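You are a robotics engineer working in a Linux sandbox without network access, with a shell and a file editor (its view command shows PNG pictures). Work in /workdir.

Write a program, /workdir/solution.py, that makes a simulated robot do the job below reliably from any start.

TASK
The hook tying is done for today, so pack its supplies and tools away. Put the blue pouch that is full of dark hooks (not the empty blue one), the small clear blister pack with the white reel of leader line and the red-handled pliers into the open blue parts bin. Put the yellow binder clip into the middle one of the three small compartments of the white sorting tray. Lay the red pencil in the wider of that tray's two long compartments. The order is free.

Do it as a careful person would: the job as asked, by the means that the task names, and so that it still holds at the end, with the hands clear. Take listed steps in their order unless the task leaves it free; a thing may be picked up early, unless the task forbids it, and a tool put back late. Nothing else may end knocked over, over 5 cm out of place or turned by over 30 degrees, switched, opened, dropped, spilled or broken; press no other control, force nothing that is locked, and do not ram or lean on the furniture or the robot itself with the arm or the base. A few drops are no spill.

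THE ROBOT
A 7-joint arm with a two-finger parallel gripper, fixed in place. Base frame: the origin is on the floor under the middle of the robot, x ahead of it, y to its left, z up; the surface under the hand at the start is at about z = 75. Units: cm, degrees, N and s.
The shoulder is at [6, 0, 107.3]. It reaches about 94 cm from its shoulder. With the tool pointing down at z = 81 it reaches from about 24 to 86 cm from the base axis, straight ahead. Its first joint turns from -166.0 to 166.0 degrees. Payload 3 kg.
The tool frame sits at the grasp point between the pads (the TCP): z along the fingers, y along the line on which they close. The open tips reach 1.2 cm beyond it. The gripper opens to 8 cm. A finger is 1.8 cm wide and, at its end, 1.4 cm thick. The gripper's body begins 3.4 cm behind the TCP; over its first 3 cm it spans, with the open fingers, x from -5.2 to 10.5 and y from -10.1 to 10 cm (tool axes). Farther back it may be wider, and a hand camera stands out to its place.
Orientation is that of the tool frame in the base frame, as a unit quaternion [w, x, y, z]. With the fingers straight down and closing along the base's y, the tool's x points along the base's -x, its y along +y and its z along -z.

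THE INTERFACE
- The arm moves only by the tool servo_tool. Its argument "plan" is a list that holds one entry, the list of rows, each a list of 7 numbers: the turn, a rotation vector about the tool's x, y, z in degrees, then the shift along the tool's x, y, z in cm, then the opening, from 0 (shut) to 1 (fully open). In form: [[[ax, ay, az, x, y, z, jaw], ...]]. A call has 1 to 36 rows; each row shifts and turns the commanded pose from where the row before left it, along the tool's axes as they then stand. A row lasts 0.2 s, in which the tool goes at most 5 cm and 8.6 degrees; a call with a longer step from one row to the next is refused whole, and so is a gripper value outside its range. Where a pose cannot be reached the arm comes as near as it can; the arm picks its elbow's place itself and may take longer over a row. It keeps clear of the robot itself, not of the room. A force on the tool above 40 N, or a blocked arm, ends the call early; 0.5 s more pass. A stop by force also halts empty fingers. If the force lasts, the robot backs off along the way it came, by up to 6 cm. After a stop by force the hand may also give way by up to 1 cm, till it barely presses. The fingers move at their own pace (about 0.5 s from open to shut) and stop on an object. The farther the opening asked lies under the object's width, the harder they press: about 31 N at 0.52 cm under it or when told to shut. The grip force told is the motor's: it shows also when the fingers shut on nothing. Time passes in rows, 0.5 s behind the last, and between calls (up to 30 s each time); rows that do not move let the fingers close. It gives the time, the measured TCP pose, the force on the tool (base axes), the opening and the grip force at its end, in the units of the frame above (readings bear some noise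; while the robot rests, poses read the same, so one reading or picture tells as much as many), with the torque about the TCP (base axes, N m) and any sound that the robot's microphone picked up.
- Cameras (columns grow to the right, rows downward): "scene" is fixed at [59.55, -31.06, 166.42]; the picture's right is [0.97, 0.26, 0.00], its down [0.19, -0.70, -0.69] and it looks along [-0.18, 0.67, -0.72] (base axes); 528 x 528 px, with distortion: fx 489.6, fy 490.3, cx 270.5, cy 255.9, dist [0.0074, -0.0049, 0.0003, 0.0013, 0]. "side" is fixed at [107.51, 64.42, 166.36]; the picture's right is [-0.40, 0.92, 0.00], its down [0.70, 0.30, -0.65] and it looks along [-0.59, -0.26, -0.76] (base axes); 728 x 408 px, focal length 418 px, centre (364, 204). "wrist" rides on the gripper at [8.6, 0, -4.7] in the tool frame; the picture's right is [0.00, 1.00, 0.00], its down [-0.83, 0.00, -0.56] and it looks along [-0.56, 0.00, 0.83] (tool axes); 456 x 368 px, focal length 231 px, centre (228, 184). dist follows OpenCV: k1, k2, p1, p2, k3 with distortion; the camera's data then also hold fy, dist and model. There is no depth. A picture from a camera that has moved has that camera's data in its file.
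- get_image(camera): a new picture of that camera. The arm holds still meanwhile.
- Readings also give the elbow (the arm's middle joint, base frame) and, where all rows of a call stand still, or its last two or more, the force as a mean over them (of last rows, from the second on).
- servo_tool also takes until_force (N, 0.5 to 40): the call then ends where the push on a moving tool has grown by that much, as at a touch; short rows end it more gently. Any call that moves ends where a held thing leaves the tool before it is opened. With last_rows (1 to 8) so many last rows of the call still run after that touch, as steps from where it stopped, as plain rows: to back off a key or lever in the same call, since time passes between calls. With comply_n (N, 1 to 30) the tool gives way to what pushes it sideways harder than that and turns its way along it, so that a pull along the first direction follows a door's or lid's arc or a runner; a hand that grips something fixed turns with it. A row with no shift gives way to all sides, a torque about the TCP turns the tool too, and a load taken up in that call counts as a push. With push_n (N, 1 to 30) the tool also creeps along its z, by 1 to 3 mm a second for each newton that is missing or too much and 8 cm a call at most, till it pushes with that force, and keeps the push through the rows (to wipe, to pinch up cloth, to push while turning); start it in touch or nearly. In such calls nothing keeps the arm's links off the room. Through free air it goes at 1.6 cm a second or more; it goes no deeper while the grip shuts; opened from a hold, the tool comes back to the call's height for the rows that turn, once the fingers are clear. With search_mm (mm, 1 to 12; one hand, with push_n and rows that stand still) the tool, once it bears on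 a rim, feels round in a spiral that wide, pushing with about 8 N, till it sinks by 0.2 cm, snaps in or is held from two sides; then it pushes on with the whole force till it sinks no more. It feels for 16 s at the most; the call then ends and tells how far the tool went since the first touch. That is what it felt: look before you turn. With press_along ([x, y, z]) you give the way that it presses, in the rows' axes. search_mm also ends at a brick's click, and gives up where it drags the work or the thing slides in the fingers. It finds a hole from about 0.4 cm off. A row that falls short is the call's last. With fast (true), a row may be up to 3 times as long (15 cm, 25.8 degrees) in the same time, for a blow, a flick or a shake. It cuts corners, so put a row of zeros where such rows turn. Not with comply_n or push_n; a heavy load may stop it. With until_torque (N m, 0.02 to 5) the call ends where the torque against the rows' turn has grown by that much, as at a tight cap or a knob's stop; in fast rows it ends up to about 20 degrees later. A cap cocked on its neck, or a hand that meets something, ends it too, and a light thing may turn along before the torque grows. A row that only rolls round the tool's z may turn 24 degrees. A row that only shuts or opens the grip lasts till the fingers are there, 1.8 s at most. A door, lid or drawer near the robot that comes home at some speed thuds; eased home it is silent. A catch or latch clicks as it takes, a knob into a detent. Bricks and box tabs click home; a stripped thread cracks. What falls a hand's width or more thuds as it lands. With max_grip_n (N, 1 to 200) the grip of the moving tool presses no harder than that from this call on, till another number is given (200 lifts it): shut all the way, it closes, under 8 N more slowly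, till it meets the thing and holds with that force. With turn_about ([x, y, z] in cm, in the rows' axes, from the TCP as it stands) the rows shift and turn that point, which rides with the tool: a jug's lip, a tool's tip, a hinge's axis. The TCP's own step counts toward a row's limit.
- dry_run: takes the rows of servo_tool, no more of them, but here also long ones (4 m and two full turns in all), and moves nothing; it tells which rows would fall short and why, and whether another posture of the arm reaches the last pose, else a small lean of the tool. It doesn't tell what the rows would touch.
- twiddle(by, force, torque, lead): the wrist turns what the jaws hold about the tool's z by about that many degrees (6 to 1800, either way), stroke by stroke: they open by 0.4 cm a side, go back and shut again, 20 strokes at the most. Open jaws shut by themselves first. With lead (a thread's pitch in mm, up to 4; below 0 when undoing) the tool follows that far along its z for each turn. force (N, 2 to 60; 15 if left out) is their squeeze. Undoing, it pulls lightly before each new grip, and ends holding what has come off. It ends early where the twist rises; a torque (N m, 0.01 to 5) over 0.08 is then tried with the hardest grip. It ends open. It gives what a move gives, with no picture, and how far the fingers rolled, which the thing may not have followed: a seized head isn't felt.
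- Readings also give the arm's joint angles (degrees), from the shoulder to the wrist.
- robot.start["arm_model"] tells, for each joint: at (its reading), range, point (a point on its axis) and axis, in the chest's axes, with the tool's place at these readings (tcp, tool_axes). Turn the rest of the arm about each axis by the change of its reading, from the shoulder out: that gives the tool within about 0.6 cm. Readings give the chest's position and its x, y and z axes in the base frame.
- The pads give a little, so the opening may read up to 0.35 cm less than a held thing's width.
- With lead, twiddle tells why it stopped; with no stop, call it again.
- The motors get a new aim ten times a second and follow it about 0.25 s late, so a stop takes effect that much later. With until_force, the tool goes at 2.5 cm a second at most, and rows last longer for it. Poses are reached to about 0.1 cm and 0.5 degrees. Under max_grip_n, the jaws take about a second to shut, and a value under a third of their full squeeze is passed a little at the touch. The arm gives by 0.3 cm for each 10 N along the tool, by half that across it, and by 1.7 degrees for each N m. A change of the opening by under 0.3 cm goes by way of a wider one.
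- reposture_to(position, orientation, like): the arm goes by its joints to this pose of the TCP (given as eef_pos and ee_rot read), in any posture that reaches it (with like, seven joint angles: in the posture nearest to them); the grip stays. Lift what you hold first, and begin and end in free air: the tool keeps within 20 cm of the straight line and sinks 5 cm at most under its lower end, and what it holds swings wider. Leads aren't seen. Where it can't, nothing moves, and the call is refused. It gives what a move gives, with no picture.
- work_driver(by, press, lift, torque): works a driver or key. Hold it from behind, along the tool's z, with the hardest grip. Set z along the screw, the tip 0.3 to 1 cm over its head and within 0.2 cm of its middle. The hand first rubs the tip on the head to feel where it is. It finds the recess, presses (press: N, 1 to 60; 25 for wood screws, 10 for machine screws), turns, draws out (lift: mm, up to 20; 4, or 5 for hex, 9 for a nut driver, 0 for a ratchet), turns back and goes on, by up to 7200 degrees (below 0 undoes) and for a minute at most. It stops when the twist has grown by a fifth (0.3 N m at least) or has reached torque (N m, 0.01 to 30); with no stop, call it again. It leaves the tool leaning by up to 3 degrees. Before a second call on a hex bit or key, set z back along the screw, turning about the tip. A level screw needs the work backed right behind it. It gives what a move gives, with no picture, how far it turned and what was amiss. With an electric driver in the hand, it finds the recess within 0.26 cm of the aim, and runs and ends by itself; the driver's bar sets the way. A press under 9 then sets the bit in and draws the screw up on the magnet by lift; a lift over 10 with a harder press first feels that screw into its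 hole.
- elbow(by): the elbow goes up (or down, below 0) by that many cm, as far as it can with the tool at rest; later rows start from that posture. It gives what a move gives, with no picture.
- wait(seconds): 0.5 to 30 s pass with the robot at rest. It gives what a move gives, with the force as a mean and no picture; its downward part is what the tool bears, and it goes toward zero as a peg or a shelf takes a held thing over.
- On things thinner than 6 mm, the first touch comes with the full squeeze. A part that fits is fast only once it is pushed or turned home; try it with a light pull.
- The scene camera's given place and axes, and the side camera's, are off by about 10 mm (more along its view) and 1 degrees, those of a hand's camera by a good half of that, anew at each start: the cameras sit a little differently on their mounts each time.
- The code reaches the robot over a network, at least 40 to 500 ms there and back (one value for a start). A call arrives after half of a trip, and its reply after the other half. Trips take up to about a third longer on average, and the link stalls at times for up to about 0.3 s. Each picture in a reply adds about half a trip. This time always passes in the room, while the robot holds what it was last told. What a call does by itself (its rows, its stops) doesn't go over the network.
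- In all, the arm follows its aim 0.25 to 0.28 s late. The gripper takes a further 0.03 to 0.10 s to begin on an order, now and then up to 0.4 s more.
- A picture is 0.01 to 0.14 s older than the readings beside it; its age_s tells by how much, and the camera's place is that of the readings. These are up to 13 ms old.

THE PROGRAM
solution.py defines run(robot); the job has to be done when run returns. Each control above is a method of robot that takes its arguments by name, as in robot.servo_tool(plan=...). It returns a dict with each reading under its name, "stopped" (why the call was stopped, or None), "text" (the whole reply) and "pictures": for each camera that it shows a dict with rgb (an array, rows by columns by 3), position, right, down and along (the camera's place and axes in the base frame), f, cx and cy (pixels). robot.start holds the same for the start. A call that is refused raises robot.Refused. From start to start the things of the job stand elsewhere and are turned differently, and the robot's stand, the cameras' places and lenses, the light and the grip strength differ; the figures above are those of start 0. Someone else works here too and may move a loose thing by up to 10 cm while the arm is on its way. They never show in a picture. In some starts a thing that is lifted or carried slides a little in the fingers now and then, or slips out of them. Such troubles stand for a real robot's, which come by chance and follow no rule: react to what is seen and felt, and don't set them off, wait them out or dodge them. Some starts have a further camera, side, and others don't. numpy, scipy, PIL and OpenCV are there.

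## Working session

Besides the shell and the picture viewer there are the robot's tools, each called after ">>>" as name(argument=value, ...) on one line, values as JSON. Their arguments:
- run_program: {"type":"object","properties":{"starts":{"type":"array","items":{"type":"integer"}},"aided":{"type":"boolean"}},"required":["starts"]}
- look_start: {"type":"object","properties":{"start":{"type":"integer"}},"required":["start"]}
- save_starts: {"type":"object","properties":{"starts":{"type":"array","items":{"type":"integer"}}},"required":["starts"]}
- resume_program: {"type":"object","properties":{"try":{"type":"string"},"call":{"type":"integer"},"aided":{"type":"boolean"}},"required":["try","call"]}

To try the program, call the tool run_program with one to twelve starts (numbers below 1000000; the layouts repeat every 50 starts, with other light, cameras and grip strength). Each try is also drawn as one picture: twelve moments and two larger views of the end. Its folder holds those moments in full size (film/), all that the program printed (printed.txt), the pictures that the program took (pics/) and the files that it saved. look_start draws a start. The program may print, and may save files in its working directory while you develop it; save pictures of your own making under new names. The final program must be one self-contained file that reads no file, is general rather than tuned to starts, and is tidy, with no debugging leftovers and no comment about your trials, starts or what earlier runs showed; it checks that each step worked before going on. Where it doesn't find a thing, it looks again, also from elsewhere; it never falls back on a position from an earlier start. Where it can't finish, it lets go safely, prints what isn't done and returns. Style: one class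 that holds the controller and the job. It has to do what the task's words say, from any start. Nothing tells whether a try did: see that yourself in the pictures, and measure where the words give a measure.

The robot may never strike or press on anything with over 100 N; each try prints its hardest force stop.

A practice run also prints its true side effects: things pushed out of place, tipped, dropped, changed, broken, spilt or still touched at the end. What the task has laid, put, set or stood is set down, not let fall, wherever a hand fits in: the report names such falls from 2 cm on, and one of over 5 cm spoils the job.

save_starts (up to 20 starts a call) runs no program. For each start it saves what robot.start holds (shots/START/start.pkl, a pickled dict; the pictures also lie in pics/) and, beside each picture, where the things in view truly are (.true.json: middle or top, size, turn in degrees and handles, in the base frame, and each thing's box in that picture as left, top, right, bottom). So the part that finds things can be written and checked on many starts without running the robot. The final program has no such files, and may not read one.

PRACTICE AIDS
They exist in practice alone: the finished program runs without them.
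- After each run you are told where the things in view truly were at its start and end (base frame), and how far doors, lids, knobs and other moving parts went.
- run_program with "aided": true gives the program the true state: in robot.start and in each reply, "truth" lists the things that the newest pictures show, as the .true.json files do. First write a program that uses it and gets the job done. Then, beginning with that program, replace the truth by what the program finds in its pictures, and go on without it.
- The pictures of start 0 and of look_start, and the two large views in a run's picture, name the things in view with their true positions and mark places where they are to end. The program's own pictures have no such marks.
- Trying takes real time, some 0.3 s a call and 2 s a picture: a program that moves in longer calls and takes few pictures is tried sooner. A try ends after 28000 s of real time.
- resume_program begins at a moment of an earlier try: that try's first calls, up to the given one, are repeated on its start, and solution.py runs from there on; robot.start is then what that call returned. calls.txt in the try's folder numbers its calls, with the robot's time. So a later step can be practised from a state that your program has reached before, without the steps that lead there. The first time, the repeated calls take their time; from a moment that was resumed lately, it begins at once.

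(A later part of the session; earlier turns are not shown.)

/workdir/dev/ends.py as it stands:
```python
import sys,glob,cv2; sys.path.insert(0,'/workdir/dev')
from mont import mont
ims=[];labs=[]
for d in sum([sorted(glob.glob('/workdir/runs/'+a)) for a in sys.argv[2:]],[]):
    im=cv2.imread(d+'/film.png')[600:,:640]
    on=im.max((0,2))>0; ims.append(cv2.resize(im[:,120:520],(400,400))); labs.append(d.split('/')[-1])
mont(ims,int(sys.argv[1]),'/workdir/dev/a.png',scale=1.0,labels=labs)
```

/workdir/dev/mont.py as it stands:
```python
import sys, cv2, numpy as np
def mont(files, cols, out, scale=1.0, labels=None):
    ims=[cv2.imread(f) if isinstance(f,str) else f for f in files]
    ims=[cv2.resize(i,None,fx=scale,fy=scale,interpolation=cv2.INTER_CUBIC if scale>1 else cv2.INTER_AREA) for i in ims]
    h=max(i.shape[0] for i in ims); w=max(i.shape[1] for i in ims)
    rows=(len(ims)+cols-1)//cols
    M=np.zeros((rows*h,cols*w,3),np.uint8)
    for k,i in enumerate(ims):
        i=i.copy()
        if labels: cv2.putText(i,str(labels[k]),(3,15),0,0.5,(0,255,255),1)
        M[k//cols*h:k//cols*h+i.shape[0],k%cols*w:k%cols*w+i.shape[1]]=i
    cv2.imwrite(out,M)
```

```bash
cd /workdir && sed -n 900,1345p solution.py
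```

```text
        square = SimpleNamespace(**{**vars(grip), 'twist': 0})
        pos, rot = self.grip_pose(square, np.zeros(4))
        points = np.vstack([lattice(x0, x1, y0, y1, z, z, 1.0)
                            for x0, x1, y0, y1, top in BLOCKS[name] for z in (0, top)])
        return (points - pos) @ rot

    def around(self, name, points):
        """The close view's colour classes at points on the table, with the thing itself left out."""
        itself = np.array([(*self.where[name], *block) for block in BLOCKS[name]])
        points = points * (1, 1, 0) + (0, 0, TABLE)
        beside = self.ground(points, itself + np.eye(9)[8], 0.6) == TABLE
        return self.sample(self.close_view, points) * beside[:, None]

    def hooks_under(self, points):
        """The area of loose hooks, near the pencil, in the ground that some points cover."""
        _, one_per_cell = np.unique(np.rint(2 * points) @ (1000, 1, 0), return_index=True)
        return ramp(self.around('pencil', points[one_per_cell])[:, HOOKS], 0.3, 0.7).sum() / 4

    @staticmethod
    def swept_by_push(pose, after):
        """Points that the pencil passes over as it shifts and rolls on a little."""
        shaft = lattice(*BLOCKS['pencil'][0][:4], 0, 0, 0.4)
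        start = to_base(shaft, pose)
        step = to_base(shaft, after) - start
        step *= 1 + 1.3 / np.maximum(np.linalg.norm(step, axis=1, keepdims=True), 0.15)
        return np.linspace(start, start + step, 16).reshape(-1, 3)

    def swept_by_grip(self, grip, pose):
        """Points that the fingertips and the swinging pencil pass over as a grip shuts."""
        pos, rot = self.grip_pose(grip, pose)
        width = grip.opening / 2 + 1.5
        tips = lattice(-1.0, 1.0, -width, width, TIP, TIP, 0.4) @ rot.T + pos
        shaft = lattice(-8.6 - grip.x, 8.6 - grip.x, -0.4, 0.4, 0, 0, 0.4)
        swing = [shaft @ spin(2, turn).T for turn in np.linspace(0, grip.twist, abs(grip.twist) // 2 + 1)]
        return np.vstack([tips, to_base(np.vstack(swing) + (grip.x, 0, 0), pose)])

    def clear_grips(self, name, pose):
        """The (cost, grip) that are in reach and keep clear of all else, for a thing in some pose."""
        blocks = self.obstacles(name)
        for cost, grip in self.grips(name):
            pos, rot = self.grip_pose(grip, pose)
            if not self.reachable(pos, rot, HOVER, stretch=STRETCH * (self.pushes_made[name] >= 2)):
                continue
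            fingers = np.vstack(self.finger_points(grip.opening))
            points = np.vstack([self.body + (0, 0, 0.4), fingers])
            cramp = next((cramp for margin, cramp in ((2.0, 0), (1.1, 3), (0.5, 9))
                          if self.lowest(pos, rot, points, blocks, margin) < pos[2] + 0.3), None)
            if cramp is None:
                continue
            if grip.twist and self.lowest(pos, rot, self.load_of(name, grip), blocks, 0.2) > pos[2] + 1.0:
                if name != 'pencil' or abs(grip.twist) > 15:
                    continue
                cost += 6
            if name == 'pencil':
                under = self.sample(self.close_view, fingers[fingers[:, 2] == TIP] @ rot.T + pos)
                hooks = self.hooks_under(self.swept_by_grip(grip, pose))
                if hooks > 1.0 and self.pushes_made[name] < 3:
                    continue
                cost += 8 * ramp(under[:, LIGHT].mean(), 0.03, 0.2) + 10 * hooks
            yield cost + cramp + max(0.0, 1.5 - self.spare_reach(pos, rot)), grip

    def choose_grip(self, name):
        """The best clear grip that allows putting the thing away, or None."""
        useless = set()
        for _, grip in sorted(self.clear_grips(name, self.resting(name)), key=first):
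            hold = (grip.x, grip.heading, grip.pitch, grip.roll)
            if hold not in useless and self.choose_place(name, grip) is not None:
                return grip
            useless.add(hold)
        return None

    def pushes(self, name):
        """Ways to shift a thing: a spot for the fingertips and their moves, each with how far it takes
        the thing's point there along. All are in the thing's frame."""
        moves = [spin(2, angle)[:, 0] * length for angle in range(0, 360, 15) for length in (1.5, 3.0, 5.0)]
        for spot in TOP_SPOTS.get(name, ()):
            follows = 0.3 if name in SIDE_SPOTS else 0.8
            yield np.array([*spot, 0.15]), [(move, move * follows) for move in moves]
        for x, y in {(x, side * y) for x, y in SIDE_SPOTS.get(name, ()) for side in (1, -1)}:
            inward = np.array([0, -np.sign(y), 0] if abs(y) > 2 else [-np.sign(x), 0, 0])
            spot = np.array([x, y, 0.3 * height_of(name) - 0.1]) - inward * self.splay(x) * (name == 'pliers')
            least = 0.99 if name == 'pencil' else 0.85
            yield spot, [(move, move * (1 - 0.7 / np.linalg.norm(move))) for move in moves
                         if move @ inward > least * np.linalg.norm(move)]

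    @staticmethod
    def pushed(name, pose, spot, slide, opening):
        """A thing's pose after a point of it has slid. Before a shut hand the pencil mostly rolls."""
        gyration = GYRATION[name] * (3 if name == 'pencil' and not opening else 1)
        turn = np.cross(spot, slide)[2] / (gyration ** 2 + spot @ spot)
        return np.r_[to_base(slide - np.cross((0, 0, turn), spot), pose), pose[3] + np.degrees(turn)]

    def crowding(self, name, pose, after):
        """How bad a shift is: what the thing bumps into, and how cramped, far or off the cloth it ends."""
        blocks = self.obstacles(name)
        outline = np.vstack([lattice(*block[:4], 0, 0, 0.8) for block in BLOCKS[name]])
        way = [to_base(outline, pose + part * (after - pose)) for part in (0.3, 0.6, 1.0)]
        bumps = sum(np.maximum(self.ground(at, blocks, 0.0) - pose[2], 0).mean() for at in way)
        room = way[-1][::4]
        if name in SIDE_SPOTS:
            room = np.vstack([room, to_base(lattice(0, 0, -10, 10, 0, 0, 1.0), after)])
        near = sum(np.maximum(self.ground(room, blocks, margin) - pose[2], 0).mean() for margin in range(8))
        far = max(0.0, span_to(after) - 75) + 6 * max(0.0, span_to(after) - FAR)
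        return 10 * bumps + 30 * self.around(name, way[-1])[:, LIGHT].mean(), near + far

    def stances(self, pose, spot, way, opening):
        """The tool's poses with the shut fingertips at a spot. The open hand reaches farther: it sets
        one finger there, to rake along a way."""
        for pitch, yaw in itertools.product((0, -15, 20, -25, 30, 40), range(0, 360, 10)):
            rot = self.hand(yaw, pitch)
            pos = to_base(spot + (0, 0, 0.9 * abs(rot[2, 0])), pose) - TIP * rot[:, 2]
            if not opening:
                yield pos, rot
            elif abs(rot[:, 1] @ way) > 0.75:
                yield pos + rot[:, 1] * np.sign(rot[:, 1] @ way) * (opening / 2 + 0.9), rot

    @staticmethod
    def shares(shift, opening):
        """Splits a fingertip's shift into the length raked by narrowing the jaws and the hand's move."""
        length = np.linalg.norm(shift)
        raked = min(length, RAKE) if opening else 0.0
        return raked, shift * (1 - raked / length)

    def choose_push(self, name):
        """The tool's pose and opening at a thing, and the shift from there, that best open a grip."""
        pose, blocks = self.resting(name), self.obstacles(name)
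        fingers = {gap: np.vstack(self.finger_points(gap)) for gap in (0.0, FULL_GAP)}

        def clear(pos, rot, opening):
            points = np.vstack([self.body, fingers[opening]])
            tips = points[points[:, 2] == TIP] @ rot.T + pos
            return (self.reachable(pos, rot, HOVER, stretch=STRETCH * bool(opening))
                    and self.lowest(pos, rot, points, blocks, 0.4) < pos[2] + 0.4 * height_of(name)
                    and (name != 'pencil' or self.hooks_under(tips) < 0.3))

        options = []
        for (spot, moves), opening in itertools.product(self.pushes(name), fingers):
            way = spin(2, pose[3]) @ moves[0][0] / np.linalg.norm(moves[0][0])
            if opening and (name != 'pencil' or way @ (SHOULDER - pose[:3]) < 0):
                continue
            stances = [stance for stance in self.stances(pose, spot, way, opening) if clear(*stance, opening)]
            for move, slide in moves if stances else ():
                after = self.pushed(name, pose, spot, slide, opening)
                if name != 'pencil' or self.hooks_under(self.swept_by_push(pose, after)) < 0.3:
                    harm, cramp = self.crowding(name, pose, after)
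                    options.append((harm + cramp, harm, after, stances, opening, spin(2, pose[3]) @ move))
        best = []
        for cost, harm, after, stances, opening, shift in sorted(options, key=first):
            move = self.shares(shift, opening)[1]
            stance = next(((pos, rot) for pos, rot in stances if clear(pos + move, rot, opening)), None)
            if stance is not None:
                ease = [grip_cost for grip_cost, _ in self.clear_grips(name, after)]
                if ease or span_to(after) < max(span_to(pose), FAR):
                    cost += 3 * harm + np.mean(sorted(ease + [40.0] * 4)[:4])
                    best.append((cost, *stance, opening, shift))
            if len(best) == 20:
                break
        if not best:
            raise RuntimeError(f'there is no room to get at the {name}')
        return min(best, key=first)[1:]

    def hover_height(self, container, load, rot):
        """The height at which the tool brings a load over a container."""
        return TABLE + height_of(container) + max(6.0, 2.0 - (self.tipped(load) @ rot[2]).min())

    def choose_place(self, name, grip):
        """The tool's pose that brings a held thing lowest into its compartment, or None."""
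        container, (x0, x1, y0, y1) = GOALS[name]
        home, blocks, load = self.where[container], self.obstacles(name), self.load_of(name, grip)
        width, play = HOLDS[name]
        points = np.vstack([self.body, *self.finger_points(min(np.mean(width) + play, FULL_GAP)),
                            load if name != 'pouch' else np.empty((0, 3))])
        if container == 'bin':
            shifts = list(itertools.product((0, 1.3, -1.3), (-0.5, -2.5)))
            leans = itertools.product((0, 10, -10, 20, -20), (0, 10, -10))
        else:
            shifts = [(0, 0)]
            leans = itertools.product((0, 5, -5, 9, -9, 12, -12, 20), {0, -grip.roll})
        lean_cost = 0.025 if name == 'pencil' else 0.125
        best = (np.inf,)
        for heading, (pitch, roll) in itertools.product((0, 90, 180, 270), leans):
            rot = self.hand(home[3] + heading, grip.pitch + pitch, grip.roll + roll)
            spread = load @ rot.T @ spin(2, home[3])
            low, high = spread.min(0), spread.max(0)
            for shift in shifts:
                at = np.array([(x0 + x1) / 2 + shift[0], (y0 + y1) / 2 + shift[1], 8.0]) - (low + high) / 2
                room = min(*(at + low)[:2] - (x0, y0), *(x1, y1) - (at + high)[:2])
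                pos = to_base(at, home)
                if room < 0.6 or self.spare_reach(pos, rot) < -2:
                    continue
                margin = 0.4 if container == 'tray' else 0.7
                spare = (0.1 if name == 'pencil' else 0.4) * margin
                pos[2] = self.lowest(pos, rot, points, blocks, margin) + spare
                cost = (pos[2] + spread[:, 2].mean() + lean_cost * (abs(pitch) + abs(roll))
                        + 0.5 * np.hypot(*shift) / 1.3 * (name != 'pack') + max(0.0, 1.8 - room)
                        + 0.004 * abs(self.state_of(pos, rot)[5] - bearing(pos) - 45))
                if (cost < best[0] and pos[2] < TABLE + height_of(container) + 2
                        and self.reachable(pos, rot, self.hover_height(container, load, rot) - pos[2])):
                    best = (cost, pos, rot)
        return best[1:] or None

    # ------------------------------------------------------------------ the job

    def confirm(self, name):
        """A picture that shows a thing still lying where it was found."""
        view, pose = self.snap(), self.where[name]
        score, now = self.refine(name, [view], pose, if_hidden=1.0)
        turned = name != 'pouch' and abs(now[3] - pose[3]) > 15
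        if score < 0.6 * SURE[name] or np.hypot(*(now - pose)[:2]) > 2.5 or turned:
            raise RuntimeError(f'the {name} did not stay in place')
        return view

    def pick(self, name, grip):
        """Comes down on a thing, making sure on the way that it is still there, and lifts it."""
        pos, rot = self.grip_pose(grip, self.resting(name))
        self.jaw = grip.opening
        self.travel(pos + (0, 0, HOVER), rot)
        self.where[name] = self.refine(name, [self.close_view, self.confirm(name)], self.where[name])[1]
        pos, rot = self.grip_pose(grip, self.resting(name))
        pos[2] += CLEARANCE[name]
        self.taken_from = (pos, rot)
        self.move(pos + (0, 0, 3.3), rot, speed=10.0)
        self.confirm(name)
        self.tried[name].append(grip)
        swings = name == 'pencil' and grip.twist
        squeeze = GENTLE if name == 'pouch' or swings else FIRM
        self.close_on(name, pos, squeeze)
        if name != 'pouch' and self.pos[2] > pos[2] + 0.3:
            self.set_jaw(self.gap + 1.0)
            self.close_on(name, pos, squeeze)
        self.load = self.load_of(name, grip)
        pos, rot = self.aim
        lift = [pos + (0, 0, 0.8), pos + (0, 0, 2.0) + self.way_out()]
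        self.follow([self.state_of(at, rot) for at in lift], speed=4.0)
        if swings:
            self.set_jaw(0.0, max_grip_n=FIRM)
        self.rise(6.0, speed=6.0)
        if name == 'pouch':
            self.covered = self.snap().maps[..., BLUE] > 0.3
        self.check_hold(name)
        self.tried[name].clear()

    def close_on(self, name, pos, squeeze):
        """Feels its way down the last stretch to a grip and shuts the fingers."""
        touched = self.feel_down(pos)
        short = self.pos[2] - pos[2]
        landed = short > (3.5 if name == 'pouch' else 0.8)
        self.tried[name][-1].blocked = landed or (name == 'pencil' and short > 0.25)
        if landed:
            raise RuntimeError(f'a finger landed on something beside the {name}')
        if name == 'pouch' and self.crumpled and len(self.tried[name]) == 1:
            self.rise(0.3)
        elif name == 'pouch':
            self.press()
            self.crumpled = True
        elif touched:
            self.rise(CLEARANCE[name])
        else:
            self.settle(pos[2])
        self.set_jaw(0.0, max_grip_n=squeeze)
        self.check_hold(name)

    def way_out(self):
        """The shift that takes a load lying close beside a container out from under its rim."""
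        for container, size in RIMS.items():
            pose = self.where[container]
            local = to_local(self.load @ self.rot.T + self.pos, pose)[:, :2]
            beyond = np.abs(local) - size
            nearest = beyond.max(1).argmin()
            axis = beyond[nearest].argmax()
            if beyond[nearest, axis] < 1.2 and (np.abs(local.mean(0)) > size).any():
                return spin(2, pose[3])[:, axis] * np.sign(local[nearest, axis]) * (2.2 - beyond[nearest, axis])
        return np.zeros(3)

    def push_free(self, name):
        """Pushes or draws a thing a little way out of a place that leaves no room for a grip."""
        self.tried[name].clear()
        self.pushes_made[name] += 1
        pos, rot, self.jaw, shift = self.choose_push(name)
        self.travel(pos + (0, 0, HOVER), rot)
        self.confirm(name)
        self.move(pos + (0, 0, 3.3), speed=10.0)
        if self.feel_down(pos):
            self.press()
        raked, move = self.shares(shift, self.jaw)
        for _ in range(round(raked / 0.5)):
            self.set_jaw(self.jaw - 1.0, 1)
        self.move(self.aim[0] + move, speed=1.5, until_force=3 * PRESS)
        self.rise(2.0, speed=4.0)
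        self.where[name][:2] += shift[:2] / 2

    def check_hold(self, name):
        least, most = HOLDS[name][0]
        if not least < self.gap < most:
            raise RuntimeError(f'no proper hold on the {name}')

    def deliver(self, name, grip):
        """Carries the held thing to its container, checks that this is still there and sets it down inside."""
        container = GOALS[name][0]
        rim = TABLE + height_of(container)
        pos, rot = self.choose_place(name, grip)
        load = self.load
        hover = self.hover_height(container, load, rot)
        self.travel(np.array([*pos[:2], hover]), rot, skip=name)
        if self.rim_in_view(container) < 0.65:
            raise RuntimeError(f'the {container} did not stay in place')
        self.check_hold(name)
        if self.move(pos, rot, speed=2.5, until_force=TOUCH):
            if self.pos[2] > max(rim - 1.0, pos[2] + 1.0):
                raise RuntimeError(f'something keeps the {name} from going in')
            self.rise(0.2)
        else:
            self.settle(pos[2])
        self.check_hold(name)
        self.let_go(name)
        self.where[name] = np.array([*(pos + rot @ load.mean(0))[:2], TABLE, 0.0])
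        low = self.aim[0]
        self.move(np.array([*pos[:2], hover]), speed=10.0)
        if name == 'pouch':
            self.shed(low)

    def rim_in_view(self, container):
        """The share of a container's rim that a new picture shows where it should be."""
        _, seen, found = self.edges(container, self.snap(), self.where[container], 0.5)
        return found.sum() / seen.sum() if seen.sum() > 8 else 1.0

    def shed(self, low):
        """While the pouch clings to a finger and so hides the bin's rim, dips and works the fingers."""
        high = self.aim[0]
        for _ in range(4):
            if self.rim_in_view('bin') > 0.9:
                return
            self.move(low + (0, 0, 0.5), speed=6.0)
            self.set_jaw(3.0)
            self.set_jaw(FULL_GAP)
            self.move(high, speed=10.0)

    def let_go(self, name):
        """Opens the fingers. If walls stop them, it eases off so as not to wedge, and tries higher up."""
        self.load, self.covered = np.empty((0, 3)), None
        opening = self.gap + HOLDS[name][1]
        for _ in range(4):
            self.set_jaw(opening)
            if self.gap > self.jaw - 0.15:
                return
            self.set_jaw(max(self.gap - 0.4, 0.0))
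            self.rise(0.4)

    def is_home(self, name, pose):
        """Whether a pose puts a thing's main part inside its compartment."""
        container, (x0, x1, y0, y1) = GOALS[name]
        half = {'pencil': 7.0, 'clip': 0.7}.get(name, 0.0)
        ends = to_local(to_base(lattice(-half, half, 0, 0, 0, 0, 7.0), pose), self.where[container])[:, :2]
        return bool(((ends > (x0 + 0.1, y0 + 0.1)) & (ends < (x1 - 0.1, y1 - 0.1))).all())

    def shows_inside(self, name, view):
        """Whether a view of its container shows a thing in its compartment."""
        container, (x0, x1, y0, y1) = GOALS[name]
        if container == 'tray':
            score, pose = self.match(name, view, self.where[container], 11, TABLE + 0.4)
            return score > 0.35 and self.is_home(name, pose)
        colour, width, area = SIGNS[name]
        u, v = np.meshgrid(np.arange(x0 + 1, x1 - 1, 0.2), np.arange(y0 + 1, y1 - 1, 0.2))
        floor = self.sample(view, to_base(np.dstack([u, v, np.full(u.shape, 2.0)]), self.where[container]))
        disc = cv2.getStructuringElement(cv2.MORPH_ELLIPSE, (round(width / 0.2),) * 2)
        return cv2.morphologyEx(floor[..., colour].copy(), cv2.MORPH_OPEN, disc).sum() * 0.2 ** 2 > area

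    def lies_in_place(self, name):
        """Looks into the container, if need be from other sides too, for the thing in its compartment."""
        container, (x0, x1, y0, y1) = GOALS[name]
        self.jaw = FULL_GAP
        yaw = None
        for tilt in (CAMERA_TILT, 26, CAMERA_TILT):
            middle = to_base(((x0 + x1) / 2, (y0 + y1) / 2, 0), self.where[container])
            view = self.look_at(middle, 34 if container == 'bin' else 26, tilt, yaw)
            fitting, pose = self.match(container, view, self.where[container], 12)
            if fitting > 0.6:
                self.where[container] = pose
                if self.shows_inside(name, view):
                    return True
            yaw = self.other_side(middle, 70)
        return False

    def put_back(self, name):
        pos, rot = self.taken_from
        self.rise(3.0, speed=5.0)
        self.travel(pos + (0, 0, 5.0), rot, skip=name)
        self.move(pos + (0, 0, 0.2), speed=2.0, until_force=TOUCH)

    def recover(self, name):
        """After a failed step: sets down what is still held, and lifts the open hand clear."""
        self.overview = []
        if len(self.load):
            self.set_jaw(0.0)
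            if self.gap > HOLDS[name][0][0]:
                self.attempt(self.put_back, name)
            else:
                back = self.where[name][:2] - self.pos[:2]
                self.where[name][:2] = self.pos[:2] + back * 8.0 / max(np.hypot(*back), 8.0)
        if self.jaw == 0:
            self.let_go(name)
        self.attempt(self.rise, 6.0)
        self.jaw = FULL_GAP

    def transfer(self, name):
        grip = self.choose_grip(name)
        if grip is None:
            self.push_free(name)
            return False
        self.pick(name, grip)
        self.deliver(name, grip)
        return True

    def pack_away(self, name):
        """Tries till a thing is seen in its compartment; tells if it is."""
        for _ in range(ATTEMPTS):
            if not self.find(name) or self.is_home(name, self.where[name]):
                break
            if not self.attempt(self.transfer, name):
                self.recover(name)
                self.require(GOALS[name][0])
            elif self.lies_in_place(name):
                return True
        return self.lies_in_place(name)

    def attempt(self, step, *arguments):
        """Runs a step; if it meets trouble, says so and gives False."""
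        try:
            return step(*arguments)
        except self.troubles as trouble:
            print(f'Trouble: {trouble}')
            return False

    def do_job(self):
        if self.attempt(self.survey) or self.attempt(self.survey):
            for name in [*GOALS] * 2:
                if name not in self.packed and self.attempt(self.pack_away, name):
                    self.packed.add(name)
        yaw = self.state_of(*self.aim)[5]
        self.attempt(self.travel, polar(50, bearing(self.pos), TABLE + 35), self.hand(yaw))
        missing = [name for name in GOALS if name not in self.packed]
        print('Not put away: ' + ', '.join(missing) if missing else 'Everything is put away.')


def run(robot):
    Packer(robot).do_job()
```

>>> run_program(starts=[3001,3005,3009,3013,3017,3021,3025,3029,3033,3037,3041,3045])

```text
start 3001: the program ran to its end; ended at 385 s after 145 calls; force stops 0; side effects: none; picture: runs/054_start3001/film.png
truly, at the start (base frame, cm): hook pouch middle [61.1, 56.8, 76.0]; leader line pack middle [40.2, 29.1, 76.0], turned -142.0 degrees; binder clip middle [15.9, 49.8, 75.4], turned -85.0 degrees; rig tray top [21.8, 57.7, 75.4], turned -40.0 degrees; pliers middle [56.9, 20.0, 75.8], turned -102.0 degrees; pencil middle [66.5, 32.8, 75.4], turned 135.0 degrees; rig tray top [25.6, 62.2, 75.4], turned -40.0 degrees; clip jaw middle [15.8, 50.8, 75.9], turned to -0.0 degrees (shut 0.0, open 24.0)
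truly, at the end (base frame, cm): hook pouch middle [82.9, 8.3, 78.5]; leader line pack middle [78.6, 8.9, 77.8], turned 92.0 degrees; binder clip middle [22.2, 58.1, 75.8], turned -130.0 degrees; rig tray top [21.9, 58.1, 75.4], turned -41.0 degrees; pliers middle [79.4, 11.4, 76.2], turned -88.0 degrees; pencil middle [25.8, 62.5, 75.8], turned 139.0 degrees; rig tray top [25.7, 62.6, 75.4], turned -41.0 degrees; clip jaw middle [22.8, 58.9, 76.3], turned to -0.0 degrees (shut 0.0, open 24.0); sorting tray middle [24.3, 61.0, 76.7], turned -41.0 degrees
truly, parts that move: clip jaw turns from 0 (shut) to 24 (open) degrees: -0 at the start, -0 to -0 on the way, -0 at the end
Trouble: the pack did not stay in place
Everything is put away.

start 3005: the program ran to its end; ended at 417 s after 196 calls; force stops 0; side effects: none; picture: runs/054_start3005/film.png
truly, at the start (base frame, cm): hook pouch middle [54.0, 56.7, 76.0]; blue bin top [77.5, 11.2, 75.4], turned 97.0 degrees; leader line pack middle [31.5, 52.6, 76.0], turned -120.0 degrees; binder clip middle [24.3, 47.0, 75.4], turned 3.0 degrees; rig tray top [2.4, 55.9, 75.4], turned -51.0 degrees; pliers middle [35.1, 32.8, 75.8], turned -164.0 degrees; pencil middle [69.7, 49.9, 75.4], turned -146.0 degrees; rig tray top [7.0, 59.7, 75.4], turned -51.0 degrees; clip jaw middle [23.3, 47.0, 75.9], turned to -0.0 degrees (shut 0.0, open 24.0)
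truly, at the end (base frame, cm): hook pouch middle [80.6, 11.7, 80.0]; blue bin top [77.5, 11.2, 75.4], turned 97.0 degrees; leader line pack middle [80.2, 10.1, 77.8], turned 7.0 degrees; rig tray top [2.4, 56.0, 75.4], turned -51.0 degrees; pliers middle [77.7, 10.8, 76.2], turned 7.0 degrees; pencil middle [7.6, 59.4, 75.8], turned 129.0 degrees; rig tray top [7.0, 59.7, 75.4], turned -51.0 degrees; clip jaw middle [3.2, 55.2, 76.3], turned to -0.0 degrees (shut 0.0, open 24.0); sorting tray middle [5.4, 58.4, 76.7], turned -51.0 degrees
truly, parts that move: clip jaw turns from 0 (shut) to 24 (open) degrees: -0 at the start, -0 to -0 on the way, -0 at the end
Trouble: stopped in row 13: the held thing left the tool; the commanded pose is now the measured one
Trouble: stopped in row 3: the held thing left the tool; the commanded pose is now the measured one
Trouble: the pack did not stay in place
Trouble: no proper hold on the pencil
Everything is put away.

start 3009: the program ran to its end; ended at 331 s after 154 calls; force stops 0; side effects: none; picture: runs/054_start3009/film.png
truly, at the start (base frame, cm): hook pouch middle [61.1, 56.7, 76.0]; blue bin top [61.8, 11.9, 75.4], turned 33.0 degrees; leader line pack middle [25.5, 45.1, 76.0], turned 155.0 degrees; binder clip middle [50.2, 43.1, 75.4], turned -140.0 degrees; rig tray top [7.7, 57.2, 75.4], turned -47.0 degrees; pliers middle [41.9, 29.0, 75.8], turned 69.0 degrees; pencil middle [65.9, 39.3, 75.4], turned -136.0 degrees; rig tray top [12.0, 61.3, 75.4], turned -47.0 degrees; sorting tray middle [10.5, 59.8, 76.7], turned -47.0 degrees
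truly, at the end (base frame, cm): hook pouch middle [62.9, 8.2, 80.0]; blue bin top [61.8, 11.9, 75.4], turned 33.0 degrees; leader line pack middle [62.1, 8.8, 77.8], turned -57.0 degrees; binder clip middle [7.7, 57.6, 75.8], turned 133.0 degrees; rig tray top [7.9, 57.4, 75.4], turned -47.0 degrees; pliers middle [63.2, 11.2, 76.2], turned 123.0 degrees; pencil middle [12.4, 61.3, 75.8], turned 133.0 degrees; rig tray top [12.2, 61.4, 75.4], turned -47.0 degrees; clip jaw middle [8.4, 56.9, 76.3], turned to -0.0 degrees (shut 0.0, open 24.0); sorting tray middle [10.6, 60.0, 76.7], turned -47.0 degrees
truly, parts that move: clip jaw turns from 0 (shut) to 24 (open) degrees: -0 at the start, -0 to -0 on the way, -0 at the end
Trouble: stopped in row 16: the held thing left the tool; the commanded pose is now the measured one
Everything is put away.

start 3013: the program ran to its end; ended at 389 s after 171 calls; force stops 0; side effects: yellow clip was dropped, not set down; binder clip was let fall 7 cm into its place; picture: runs/054_start3013/film.png
truly, at the start (base frame, cm): hook pouch middle [57.5, 53.2, 76.0]; blue bin top [75.9, 9.6, 75.4], turned -68.0 degrees; leader line pack middle [29.6, 44.7, 76.0], turned -147.0 degrees; binder clip middle [44.8, 46.1, 75.4], turned 159.0 degrees; rig tray top [11.1, 61.3, 75.4], turned -147.0 degrees; pliers middle [33.0, 27.4, 75.8], turned -30.0 degrees; pencil middle [77.4, 46.4, 75.4], turned 79.0 degrees; rig tray top [14.3, 56.3, 75.4], turned -147.0 degrees; clip jaw middle [45.7, 45.7, 75.9], turned to -0.0 degrees (shut 0.0, open 24.0); sorting tray middle [13.2, 58.1, 76.7], turned -147.0 degrees; foam board middle [54.7, 54.3, 75.3], turned -54.0 degrees
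truly, at the end (base frame, cm): hook pouch middle [72.9, 12.0, 78.3]; blue bin top [75.9, 9.6, 75.4], turned -68.0 degrees; leader line pack middle [74.2, 7.5, 77.8], turned -158.0 degrees; binder clip middle [10.4, 62.2, 75.8], turned 87.0 degrees; rig tray top [11.1, 61.3, 75.4], turned -147.0 degrees; pliers middle [75.9, 8.8, 76.2], turned 23.0 degrees; pencil middle [14.9, 56.5, 75.8], turned -148.0 degrees; rig tray top [14.3, 56.3, 75.4], turned -147.0 degrees; sorting tray middle [13.2, 58.1, 76.7], turned -147.0 degrees; clip jaw middle [10.3, 61.2, 76.3], turned to -0.0 degrees (shut 0.0, open 24.0)
truly, parts that move: clip jaw turns from 0 (shut) to 24 (open) degrees: -0 at the start, -0 to -0 on the way, -0 at the end
Trouble: stopped in row 12: the held thing left the tool; the commanded pose is now the measured one
Trouble: the pack did not stay in place
Trouble: stopped in row 15: the held thing left the tool; the commanded pose is now the measured one
Everything is put away.

start 3017: the program ran to its end; ended at 330 s after 151 calls; force stops 0; side effects: none; picture: runs/054_start3017/film.png
truly, at the start (base frame, cm): hook pouch middle [54.0, 63.8, 76.0]; blue bin top [54.7, 35.1, 75.4], turned 153.0 degrees; leader line pack middle [25.6, 61.4, 76.0], turned 12.0 degrees; binder clip middle [11.6, 54.9, 75.4], turned -126.0 degrees; rig tray top [2.8, 75.9, 75.4], turned -153.0 degrees; pliers middle [39.0, 42.8, 75.8], turned -123.0 degrees; pencil middle [71.6, 48.6, 75.4], turned 159.0 degrees; rig tray top [5.5, 70.7, 75.4], turned -153.0 degrees; parts bin middle [54.7, 35.1, 81.2], turned 153.0 degrees
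truly, at the end (base frame, cm): hook pouch middle [55.9, 38.0, 80.6]; blue bin top [54.7, 35.1, 75.4], turned 153.0 degrees; leader line pack middle [57.1, 36.7, 77.8], turned 62.0 degrees; binder clip middle [2.7, 76.6, 75.8], turned 117.0 degrees; rig tray top [2.8, 75.9, 75.4], turned -153.0 degrees; pliers middle [54.4, 35.9, 76.2], turned -117.0 degrees; pencil middle [6.0, 71.3, 75.8], turned -151.0 degrees; rig tray top [5.5, 70.7, 75.4], turned -153.0 degrees; sorting tray middle [4.5, 72.5, 76.7], turned -153.0 degrees; clip jaw middle [3.1, 75.7, 76.3], turned to -0.0 degrees (shut 0.0, open 24.0)
truly, parts that move: clip jaw turns from 0 (shut) to 24 (open) degrees: -0 at the start, -0 to -0 on the way, -0 at the end
Everything is put away.

start 3021: the program ran to its end; ended at 301 s after 139 calls; force stops 0; side effects: none; picture: runs/054_start3021/film.png
truly, at the start (base frame, cm): hook pouch middle [54.0, 56.7, 76.0]; blue bin top [75.7, 25.6, 75.4], turned -134.0 degrees; leader line pack middle [28.4, 55.7, 76.0], turned 110.0 degrees; binder clip middle [22.5, 67.0, 75.4], turned 101.0 degrees; rig tray top [-0.1, 61.3, 75.4], turned -61.0 degrees; pliers middle [40.8, 34.3, 75.8], turned 175.0 degrees; pencil middle [67.2, 45.4, 75.4], turned 73.0 degrees; rig tray top [5.0, 64.2, 75.4], turned -61.0 degrees
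truly, at the end (base frame, cm): hook pouch middle [73.7, 29.0, 79.6]; blue bin top [75.7, 25.6, 75.4], turned -134.0 degrees; leader line pack middle [72.9, 26.7, 77.8], turned -43.0 degrees; binder clip middle [0.1, 61.3, 75.8], turned -150.0 degrees; rig tray top [-0.1, 61.3, 75.4], turned -61.0 degrees; pliers middle [76.0, 26.5, 76.2], turned 136.0 degrees; pencil middle [5.4, 63.8, 75.8], turned 120.0 degrees; rig tray top [5.0, 64.2, 75.4], turned -61.0 degrees; clip jaw middle [1.0, 61.8, 76.3], turned to -0.0 degrees (shut 0.0, open 24.0); sorting tray middle [3.2, 63.1, 76.7], turned -61.0 degrees
truly, parts that move: clip jaw turns from 0 (shut) to 24 (open) degrees: -0 at the start, -0 to -0 on the way, -0 at the end
Everything is put away.

start 3025: the program ran to its end; ended at 305 s after 139 calls; force stops 0; side effects: none; picture: runs/054_start3025/film.png
truly, at the start (base frame, cm): hook pouch middle [50.5, 60.3, 76.0]; blue bin top [70.1, 18.9, 75.4], turned 89.0 degrees; leader line pack middle [35.9, 49.7, 76.0], turned -42.0 degrees; binder clip middle [9.2, 46.4, 75.4], turned 115.0 degrees; rig tray top [0.2, 75.8, 75.4], turned 163.0 degrees; pliers middle [34.6, 24.2, 75.8], turned 125.0 degrees; pencil middle [67.5, 45.6, 75.4], turned 138.0 degrees; rig tray top [-1.5, 70.1, 75.4], turned 163.0 degrees; parts bin middle [70.1, 18.9, 81.2], turned 89.0 degrees
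truly, at the end (base frame, cm): hook pouch middle [72.0, 21.2, 78.3]; blue bin top [70.1, 18.9, 75.4], turned 89.0 degrees; leader line pack middle [72.8, 17.3, 77.9], turned 177.0 degrees; binder clip middle [0.3, 75.6, 75.8], turned 73.0 degrees; rig tray top [0.2, 75.8, 75.4], turned 163.0 degrees; pliers middle [70.6, 18.1, 76.2], turned -1.0 degrees; pencil middle [-1.1, 69.7, 75.8], turned 164.0 degrees; rig tray top [-1.5, 70.1, 75.4], turned 163.0 degrees; sorting tray middle [-0.8, 72.1, 76.7], turned 163.0 degrees; clip jaw middle [0.0, 74.7, 76.3], turned to -0.0 degrees (shut 0.0, open 24.0)
truly, parts that move: clip jaw turns from 0 (shut) to 24 (open) degrees: -0 at the start, -0 to -0 on the way, -0 at the end
Everything is put away.

start 3029: the program ran to its end; ended at 323 s after 141 calls; force stops 0; side effects: none; picture: runs/054_start3029/film.png
truly, at the start (base frame, cm): hook pouch middle [54.0, 56.7, 76.0]; blue bin top [71.0, 8.8, 75.4], turned 139.0 degrees; leader line pack middle [23.4, 57.5, 76.0], turned -140.0 degrees; binder clip middle [25.2, 43.4, 75.4], turned 138.0 degrees; rig tray top [-1.6, 66.6, 75.4], turned -48.0 degrees; pliers middle [45.3, 31.4, 75.8], turned 132.0 degrees; pencil middle [73.4, 39.0, 75.4], turned -4.0 degrees; rig tray top [2.9, 70.6, 75.4], turned -48.0 degrees; clip jaw middle [26.0, 42.7, 75.9], turned to -0.0 degrees (shut 0.0, open 24.0); foam board middle [51.1, 57.8, 75.3], turned -54.0 degrees
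truly, at the end (base frame, cm): hook pouch middle [71.9, 13.5, 78.6]; blue bin top [71.0, 8.8, 75.4], turned 139.0 degrees; leader line pack middle [73.9, 9.7, 77.8], turned -130.0 degrees; binder clip middle [-1.5, 67.0, 75.8], turned 129.0 degrees; rig tray top [-1.5, 66.7, 75.4], turned -48.0 degrees; pliers middle [72.0, 8.7, 76.2], turned 49.0 degrees; pencil middle [2.5, 71.4, 75.8], turned -48.0 degrees; rig tray top [3.0, 70.7, 75.4], turned -48.0 degrees; clip jaw middle [-0.8, 66.2, 76.3], turned to -0.0 degrees (shut 0.0, open 24.0); sorting tray middle [1.4, 69.3, 76.7], turned -48.0 degrees
truly, parts that move: clip jaw turns from 0 (shut) to 24 (open) degrees: -0 at the start, -0 to -0 on the way, -0 at the end
Everything is put away.

start 3033: the program ran to its end; ended at 392 s after 192 calls; force stops 0; side effects: none; picture: runs/054_start3033/film.png
truly, at the start (base frame, cm): hook pouch middle [54.0, 56.7, 76.0]; blue bin top [79.8, 13.9, 75.4], turned -152.0 degrees; leader line pack middle [42.9, 43.8, 76.0], turned 20.0 degrees; binder clip middle [23.9, 42.9, 75.4], turned -110.0 degrees; rig tray top [16.3, 54.6, 75.4], turned 48.0 degrees; pliers middle [34.8, 30.0, 75.8], turned -19.0 degrees; pencil middle [74.7, 41.6, 75.4], turned 176.0 degrees; rig tray top [11.8, 58.5, 75.4], turned 48.0 degrees
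truly, at the end (base frame, cm): hook pouch middle [78.5, 16.5, 79.4]; blue bin top [79.8, 13.9, 75.4], turned -152.0 degrees; leader line pack middle [77.7, 15.5, 77.9], turned -62.0 degrees; binder clip middle [16.5, 54.6, 75.8], turned 138.0 degrees; rig tray top [16.3, 54.6, 75.4], turned 48.0 degrees; pliers middle [80.4, 14.5, 76.2], turned 118.0 degrees; pencil middle [12.4, 59.5, 75.8], turned -131.0 degrees; rig tray top [11.8, 58.5, 75.4], turned 48.0 degrees; clip jaw middle [17.2, 53.9, 76.3], turned to -0.0 degrees (shut 0.0, open 24.0); sorting tray middle [13.4, 57.1, 76.7], turned 48.0 degrees
truly, parts that move: clip jaw turns from 0 (shut) to 24 (open) degrees: -0 at the start, -0 to -0 on the way, -0 at the end
Trouble: the pliers did not stay in place
Trouble: stopped in row 8: the held thing left the tool; the commanded pose is now the measured one
Trouble: stopped in row 15: the held thing left the tool; the commanded pose is now the measured one
Everything is put away.

start 3037: the program ran to its end; ended at 436 s after 169 calls; force stops 0; side effects: pencil was let fall 2 cm into its place; picture: runs/054_start3037/film.png
truly, at the start (base frame, cm): hook pouch middle [57.5, 60.3, 76.0]; blue bin top [69.4, 26.5, 75.4], turned 64.0 degrees; leader line pack middle [33.1, 33.7, 76.0], turned -47.0 degrees; binder clip middle [32.0, 56.2, 75.4], turned -163.0 degrees; rig tray top [5.6, 74.0, 75.4], turned -138.0 degrees; pliers middle [42.7, 43.1, 75.8], turned 149.0 degrees; pencil middle [78.5, 42.5, 75.4], turned 108.0 degrees; rig tray top [9.6, 69.6, 75.4], turned -138.0 degrees
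truly, at the end (base frame, cm): hook pouch middle [71.5, 25.5, 80.7]; leader line pack middle [71.7, 25.7, 77.8], turned 154.0 degrees; binder clip middle [5.5, 74.2, 75.8], turned 132.0 degrees; rig tray top [5.6, 74.0, 75.4], turned -138.0 degrees; pliers middle [70.1, 27.0, 76.2], turned 154.0 degrees; pencil middle [10.1, 70.2, 75.8], turned 46.0 degrees; rig tray top [9.6, 69.6, 75.4], turned -138.0 degrees; sorting tray middle [8.2, 71.2, 76.7], turned -138.0 degrees; clip jaw middle [6.2, 73.4, 76.3], turned to -0.0 degrees (shut 0.0, open 24.0)
truly, parts that move: clip jaw turns from 0 (shut) to 24 (open) degrees: -0 at the start, -0 to -0 on the way, -0 at the end
Trouble: stopped in row 33: the held thing left the tool; the commanded pose is now the measured one
Everything is put away.

start 3041: the program ran to its end; ended at 341 s after 140 calls; force stops 0; side effects: none; picture: runs/054_start3041/film.png
truly, at the start (base frame, cm): hook pouch middle [57.5, 53.2, 76.0]; blue bin top [70.1, 3.8, 75.4], turned -135.0 degrees; leader line pack middle [46.2, 40.7, 76.0], turned -136.0 degrees; binder clip middle [34.0, 33.8, 75.4], turned -63.0 degrees; rig tray top [13.4, 56.3, 75.4], turned 40.0 degrees; pliers middle [37.7, 24.6, 75.8], turned -121.0 degrees; pencil middle [79.2, 48.1, 75.4], turned 61.0 degrees; rig tray top [9.6, 60.8, 75.4], turned 40.0 degrees; clip jaw middle [33.5, 34.7, 75.9], turned to -0.0 degrees (shut 0.0, open 24.0); sorting tray middle [11.0, 59.2, 76.7], turned 40.0 degrees
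truly, at the end (base frame, cm): hook pouch middle [70.0, 8.2, 78.5]; blue bin top [70.1, 3.8, 75.4], turned -135.0 degrees; leader line pack middle [67.4, 4.7, 77.8], turned 136.0 degrees; binder clip middle [13.4, 56.1, 75.8], turned -49.0 degrees; rig tray top [13.4, 56.2, 75.4], turned 40.0 degrees; pliers middle [68.9, 3.7, 76.2], turned -44.0 degrees; pencil middle [10.3, 61.4, 75.8], turned -142.0 degrees; rig tray top [9.6, 60.8, 75.4], turned 40.0 degrees; clip jaw middle [12.7, 56.9, 76.3], turned to -0.0 degrees (shut 0.0, open 24.0); sorting tray middle [11.0, 59.2, 76.7], turned 40.0 degrees
truly, parts that move: clip jaw turns from 0 (shut) to 24 (open) degrees: -0 at the start, -0 to -0 on the way, -0 at the end
Everything is put away.

start 3045: the program ran to its end; ended at 407 s after 173 calls; force stops 0; side effects: none; picture: runs/054_start3045/film.png
truly, at the start (base frame, cm): hook pouch middle [49.7, -54.0, 76.0]; blue bin top [9.9, -49.9, 75.4], turned 27.0 degrees; leader line pack middle [34.9, -32.0, 76.0], turned 179.0 degrees; binder clip middle [25.1, -27.4, 75.4], turned -150.0 degrees; rig tray top [48.4, -12.9, 75.4], turned -68.0 degrees; pliers middle [19.9, -35.8, 75.8], turned -32.0 degrees; pencil middle [19.9, -82.2, 75.4], turned -152.0 degrees; rig tray top [53.9, -10.7, 75.4], turned -68.0 degrees; parts bin middle [9.9, -49.9, 81.2], turned 27.0 degrees; clip jaw middle [26.0, -26.9, 75.9], turned to -0.0 degrees (shut 0.0, open 24.0)
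truly, at the end (base frame, cm): hook pouch middle [11.1, -50.7, 79.6]; leader line pack middle [11.2, -51.9, 77.8], turned 116.0 degrees; binder clip middle [48.5, -12.8, 75.8], turned 23.0 degrees; rig tray top [48.4, -12.9, 75.4], turned -68.0 degrees; pliers middle [9.1, -49.8, 76.2], turned -64.0 degrees; pencil middle [53.4, -10.2, 75.8], turned -69.0 degrees; rig tray top [53.9, -10.7, 75.4], turned -68.0 degrees; sorting tray middle [51.9, -11.4, 76.7], turned -68.0 degrees; clip jaw middle [47.5, -13.2, 76.3], turned to -0.0 degrees (shut 0.0, open 24.0)
truly, parts that move: clip jaw turns from 0 (shut) to 24 (open) degrees: -0 at the start, -0 to -0 on the way, -0 at the end
Trouble: no proper hold on the pliers
Everything is put away.
```

View /workdir/runs/054_start3013/film.png

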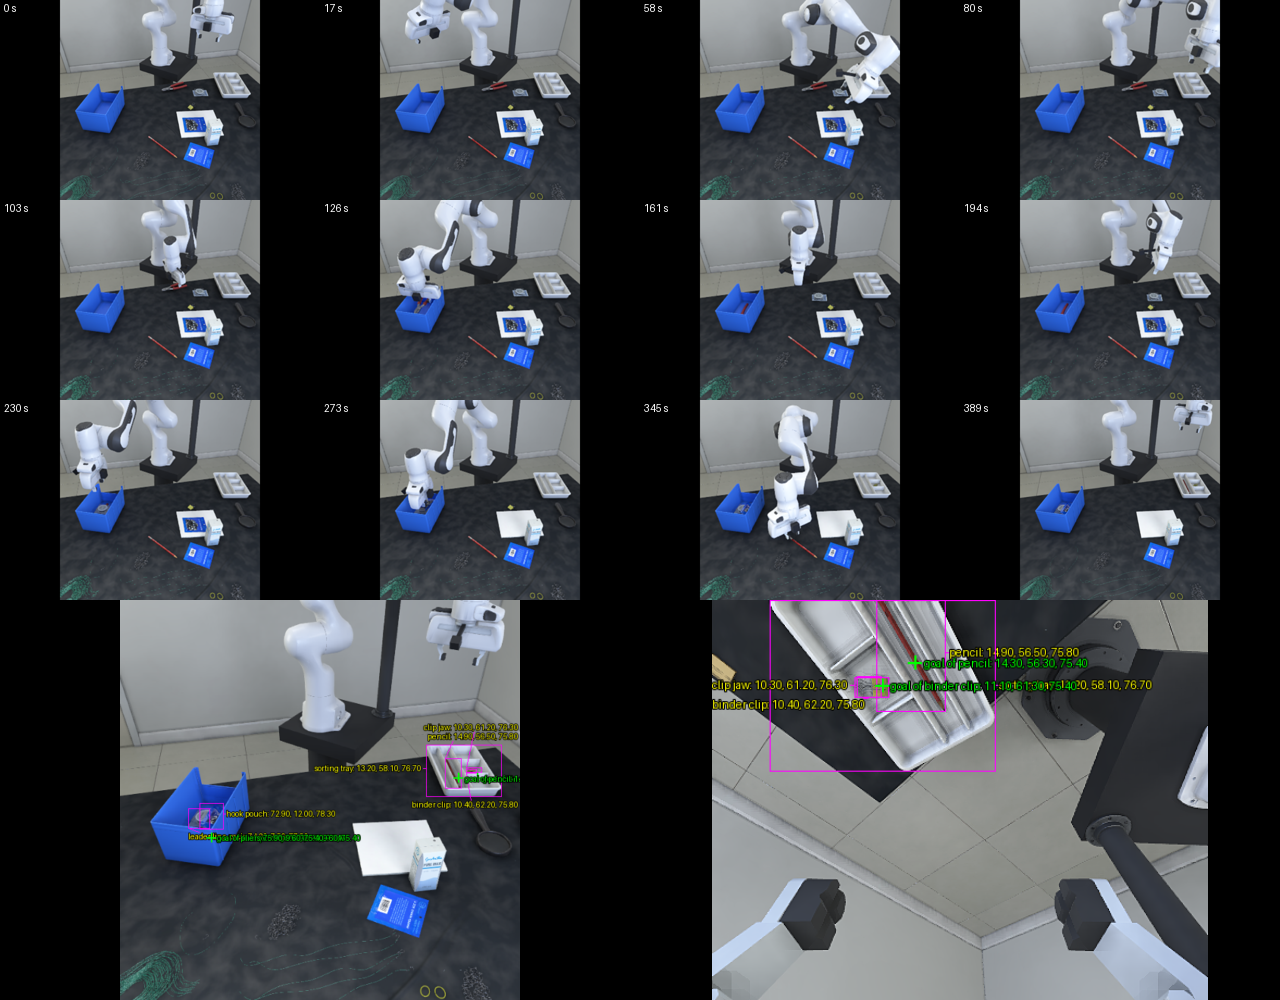

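```bash
cd /workdir && sed -n 105,171p runs/054_start3013/calls.txt | tr '\n' ';' ; echo; ls runs/054_start3013/pics | tail -60 | tr '\n' ' '; python dev/ends.py 4 "054*"; python dev/lumps.py lost "054*"; cat dev/build.sh; ls dev
```

```text
105 247.4 s servo_tool;106 249.4 s servo_tool;107 255.0 s servo_tool;108 256.9 s servo_tool;109 259.4 s servo_tool;110 259.7 s get_image;111 265.7 s servo_tool;112 266.0 s get_image;113 273.3 s servo_tool;114 274.7 s servo_tool;115 276.5 s servo_tool;116 279.3 s servo_tool;117 279.7 s get_image;118 282.4 s servo_tool;119 282.7 s get_image;120 287.0 s servo_tool;121 287.3 s get_image;122 290.9 s servo_tool;123 291.1 s get_image;124 293.7 s servo_tool;125 294.0 s get_image;126 296.1 s servo_tool;127 297.9 s servo_tool;128 299.3 s servo_tool;129 301.0 s servo_tool;130 302.6 s servo_tool;131 304.0 s servo_tool;132 306.2 s servo_tool;133 307.9 s servo_tool;134 309.7 s servo_tool;135 312.1 s servo_tool;136 316.1 s servo_tool;137 317.5 s servo_tool;138 319.1 s servo_tool;139 321.1 s servo_tool;140 323.7 s servo_tool;141 324.1 s get_image;142 326.3 s servo_tool;143 326.6 s get_image;144 328.9 s servo_tool;145 329.2 s get_image;146 331.5 s servo_tool;147 331.8 s get_image;148 336.8 s servo_tool;149 337.1 s get_image;150 342.3 s servo_tool;151 342.6 s get_image;152 345.0 s servo_tool;153 345.3 s get_image;154 347.4 s servo_tool;155 349.6 s servo_tool;156 351.0 s servo_tool;157 354.1 s servo_tool;158 355.9 s servo_tool;159 357.3 s servo_tool;160 359.7 s servo_tool;161 366.4 s servo_tool;162 367.8 s elbow;163 368.2 s get_image;164 375.9 s servo_tool;165 377.3 s servo_tool;166 378.9 s servo_tool;167 381.8 s servo_tool;168 384.5 s servo_tool;169 385.7 s elbow;170 386.0 s get_image;171 389.3 s servo_tool;
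087_wrist.json 087_wrist.png 090_wrist.json 090_wrist.png 092_wrist.json 092_wrist.png 094_wrist.json 094_wrist.png 098_wrist.json 098_wrist.png 100_wrist.json 100_wrist.png 103_wrist.json 103_wrist.png 105_wrist.json 105_wrist.png 107_wrist.json 107_wrist.png 116_wrist.json 116_wrist.png 123_wrist.json 123_wrist.png 125_wrist.json 125_wrist.png 127_wrist.json 127_wrist.png 130_wrist.json 130_wrist.png 137_wrist.json 137_wrist.png 139_wrist.json 139_wrist.png 145_wrist.json 145_wrist.png 147_wrist.json 147_wrist.png 149_wrist.json 149_wrist.png 152_wrist.json 152_wrist.png 154_wrist.json 154_wrist.png 171_wrist.json 171_wrist.png 174_wrist.json 174_wrist.png 176_wrist.json 176_wrist.png 178_wrist.json 178_wrist.png 180_wrist.json 180_wrist.png 182_wrist.json 182_wrist.png 185_wrist.json 185_wrist.png 196_wrist.json 196_wrist.png 203_wrist.json 203_wrist.png 0 of 12
#!/bin/bash
cd /workdir; cat dev/main.py dev/trailer.py $1 > solution.py; python -m py_compile solution.py
a.png
b.png
base.py
binf.pkl
binv.pkl
binviews.py
build.sh
c.png
crumb.py
crumpled.pkl
data.py
droop.py
droop2.py
e1.py
e10.py
e11.py
e12.py
e13.py
e14.py
e15.py
e16.py
e17.py
e18.py
e19.py
e2.py
e20.py
e21.py
e22.py
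e23.py
e3.py
e30.py
e31.py
e32.py
e33.py
e34.py
e35.py
e36.py
e37.py
e38.py
e39.py
e4.py
e40.py
e41.py
e42.py
e43.py
e44.py
e45.py
e46.py
e47.py
e5.py
e6.py
e7.py
e8.py
e9.py
ed.py
ends.py
hard.py
lumps.py
main.py
main_v1.py
main_v10.py
main_v11.py
main_v12.py
main_v13.py
main_v2.py
main_v3.py
main_v4.py
main_v5.py
main_v6.py
main_v7.py
main_v8.py
main_v9.py
mont.py
mounts.pkl
o1.txt
o2.txt
off.py
old
p.out
pg.py
rel.py
res.py
show.py
slips.py
sv.py
sv2.py
t0.py
t1.py
t10.py
t11.py
t12.py
t13.py
t14.py
t15.py
t16.py
t17.py
t18.py
t19.py
t2.py
t20.py
t21.py
t22.py
t23.py
t24.py
t25.py
t26.py
t27.py
t28.py
t29.py
t3.py
t30.py
t31.py
t32.py
t33.py
t34.py
t35.py
t36.py
t37.py
t38.py
t39.py
t4.py
t40.py
t41.py
t42.py
t43.py
t44.py
t47.py
t48.py
t5.py
t6.py
t7.py
t8.py
t9.py
tb.sh
tr.sh
trailer.py
truth.py
v0.py
x1.py
x10.py
x11.py
x12.py
x13.py
x14.py
x15.py
x16.py
x17.py
x18.py
x2.py
x3.py
x4.py
x5.py
x6.py
x8.py
x9.py
x_pencil.py
x_pouch.py
x_wedge.py
```

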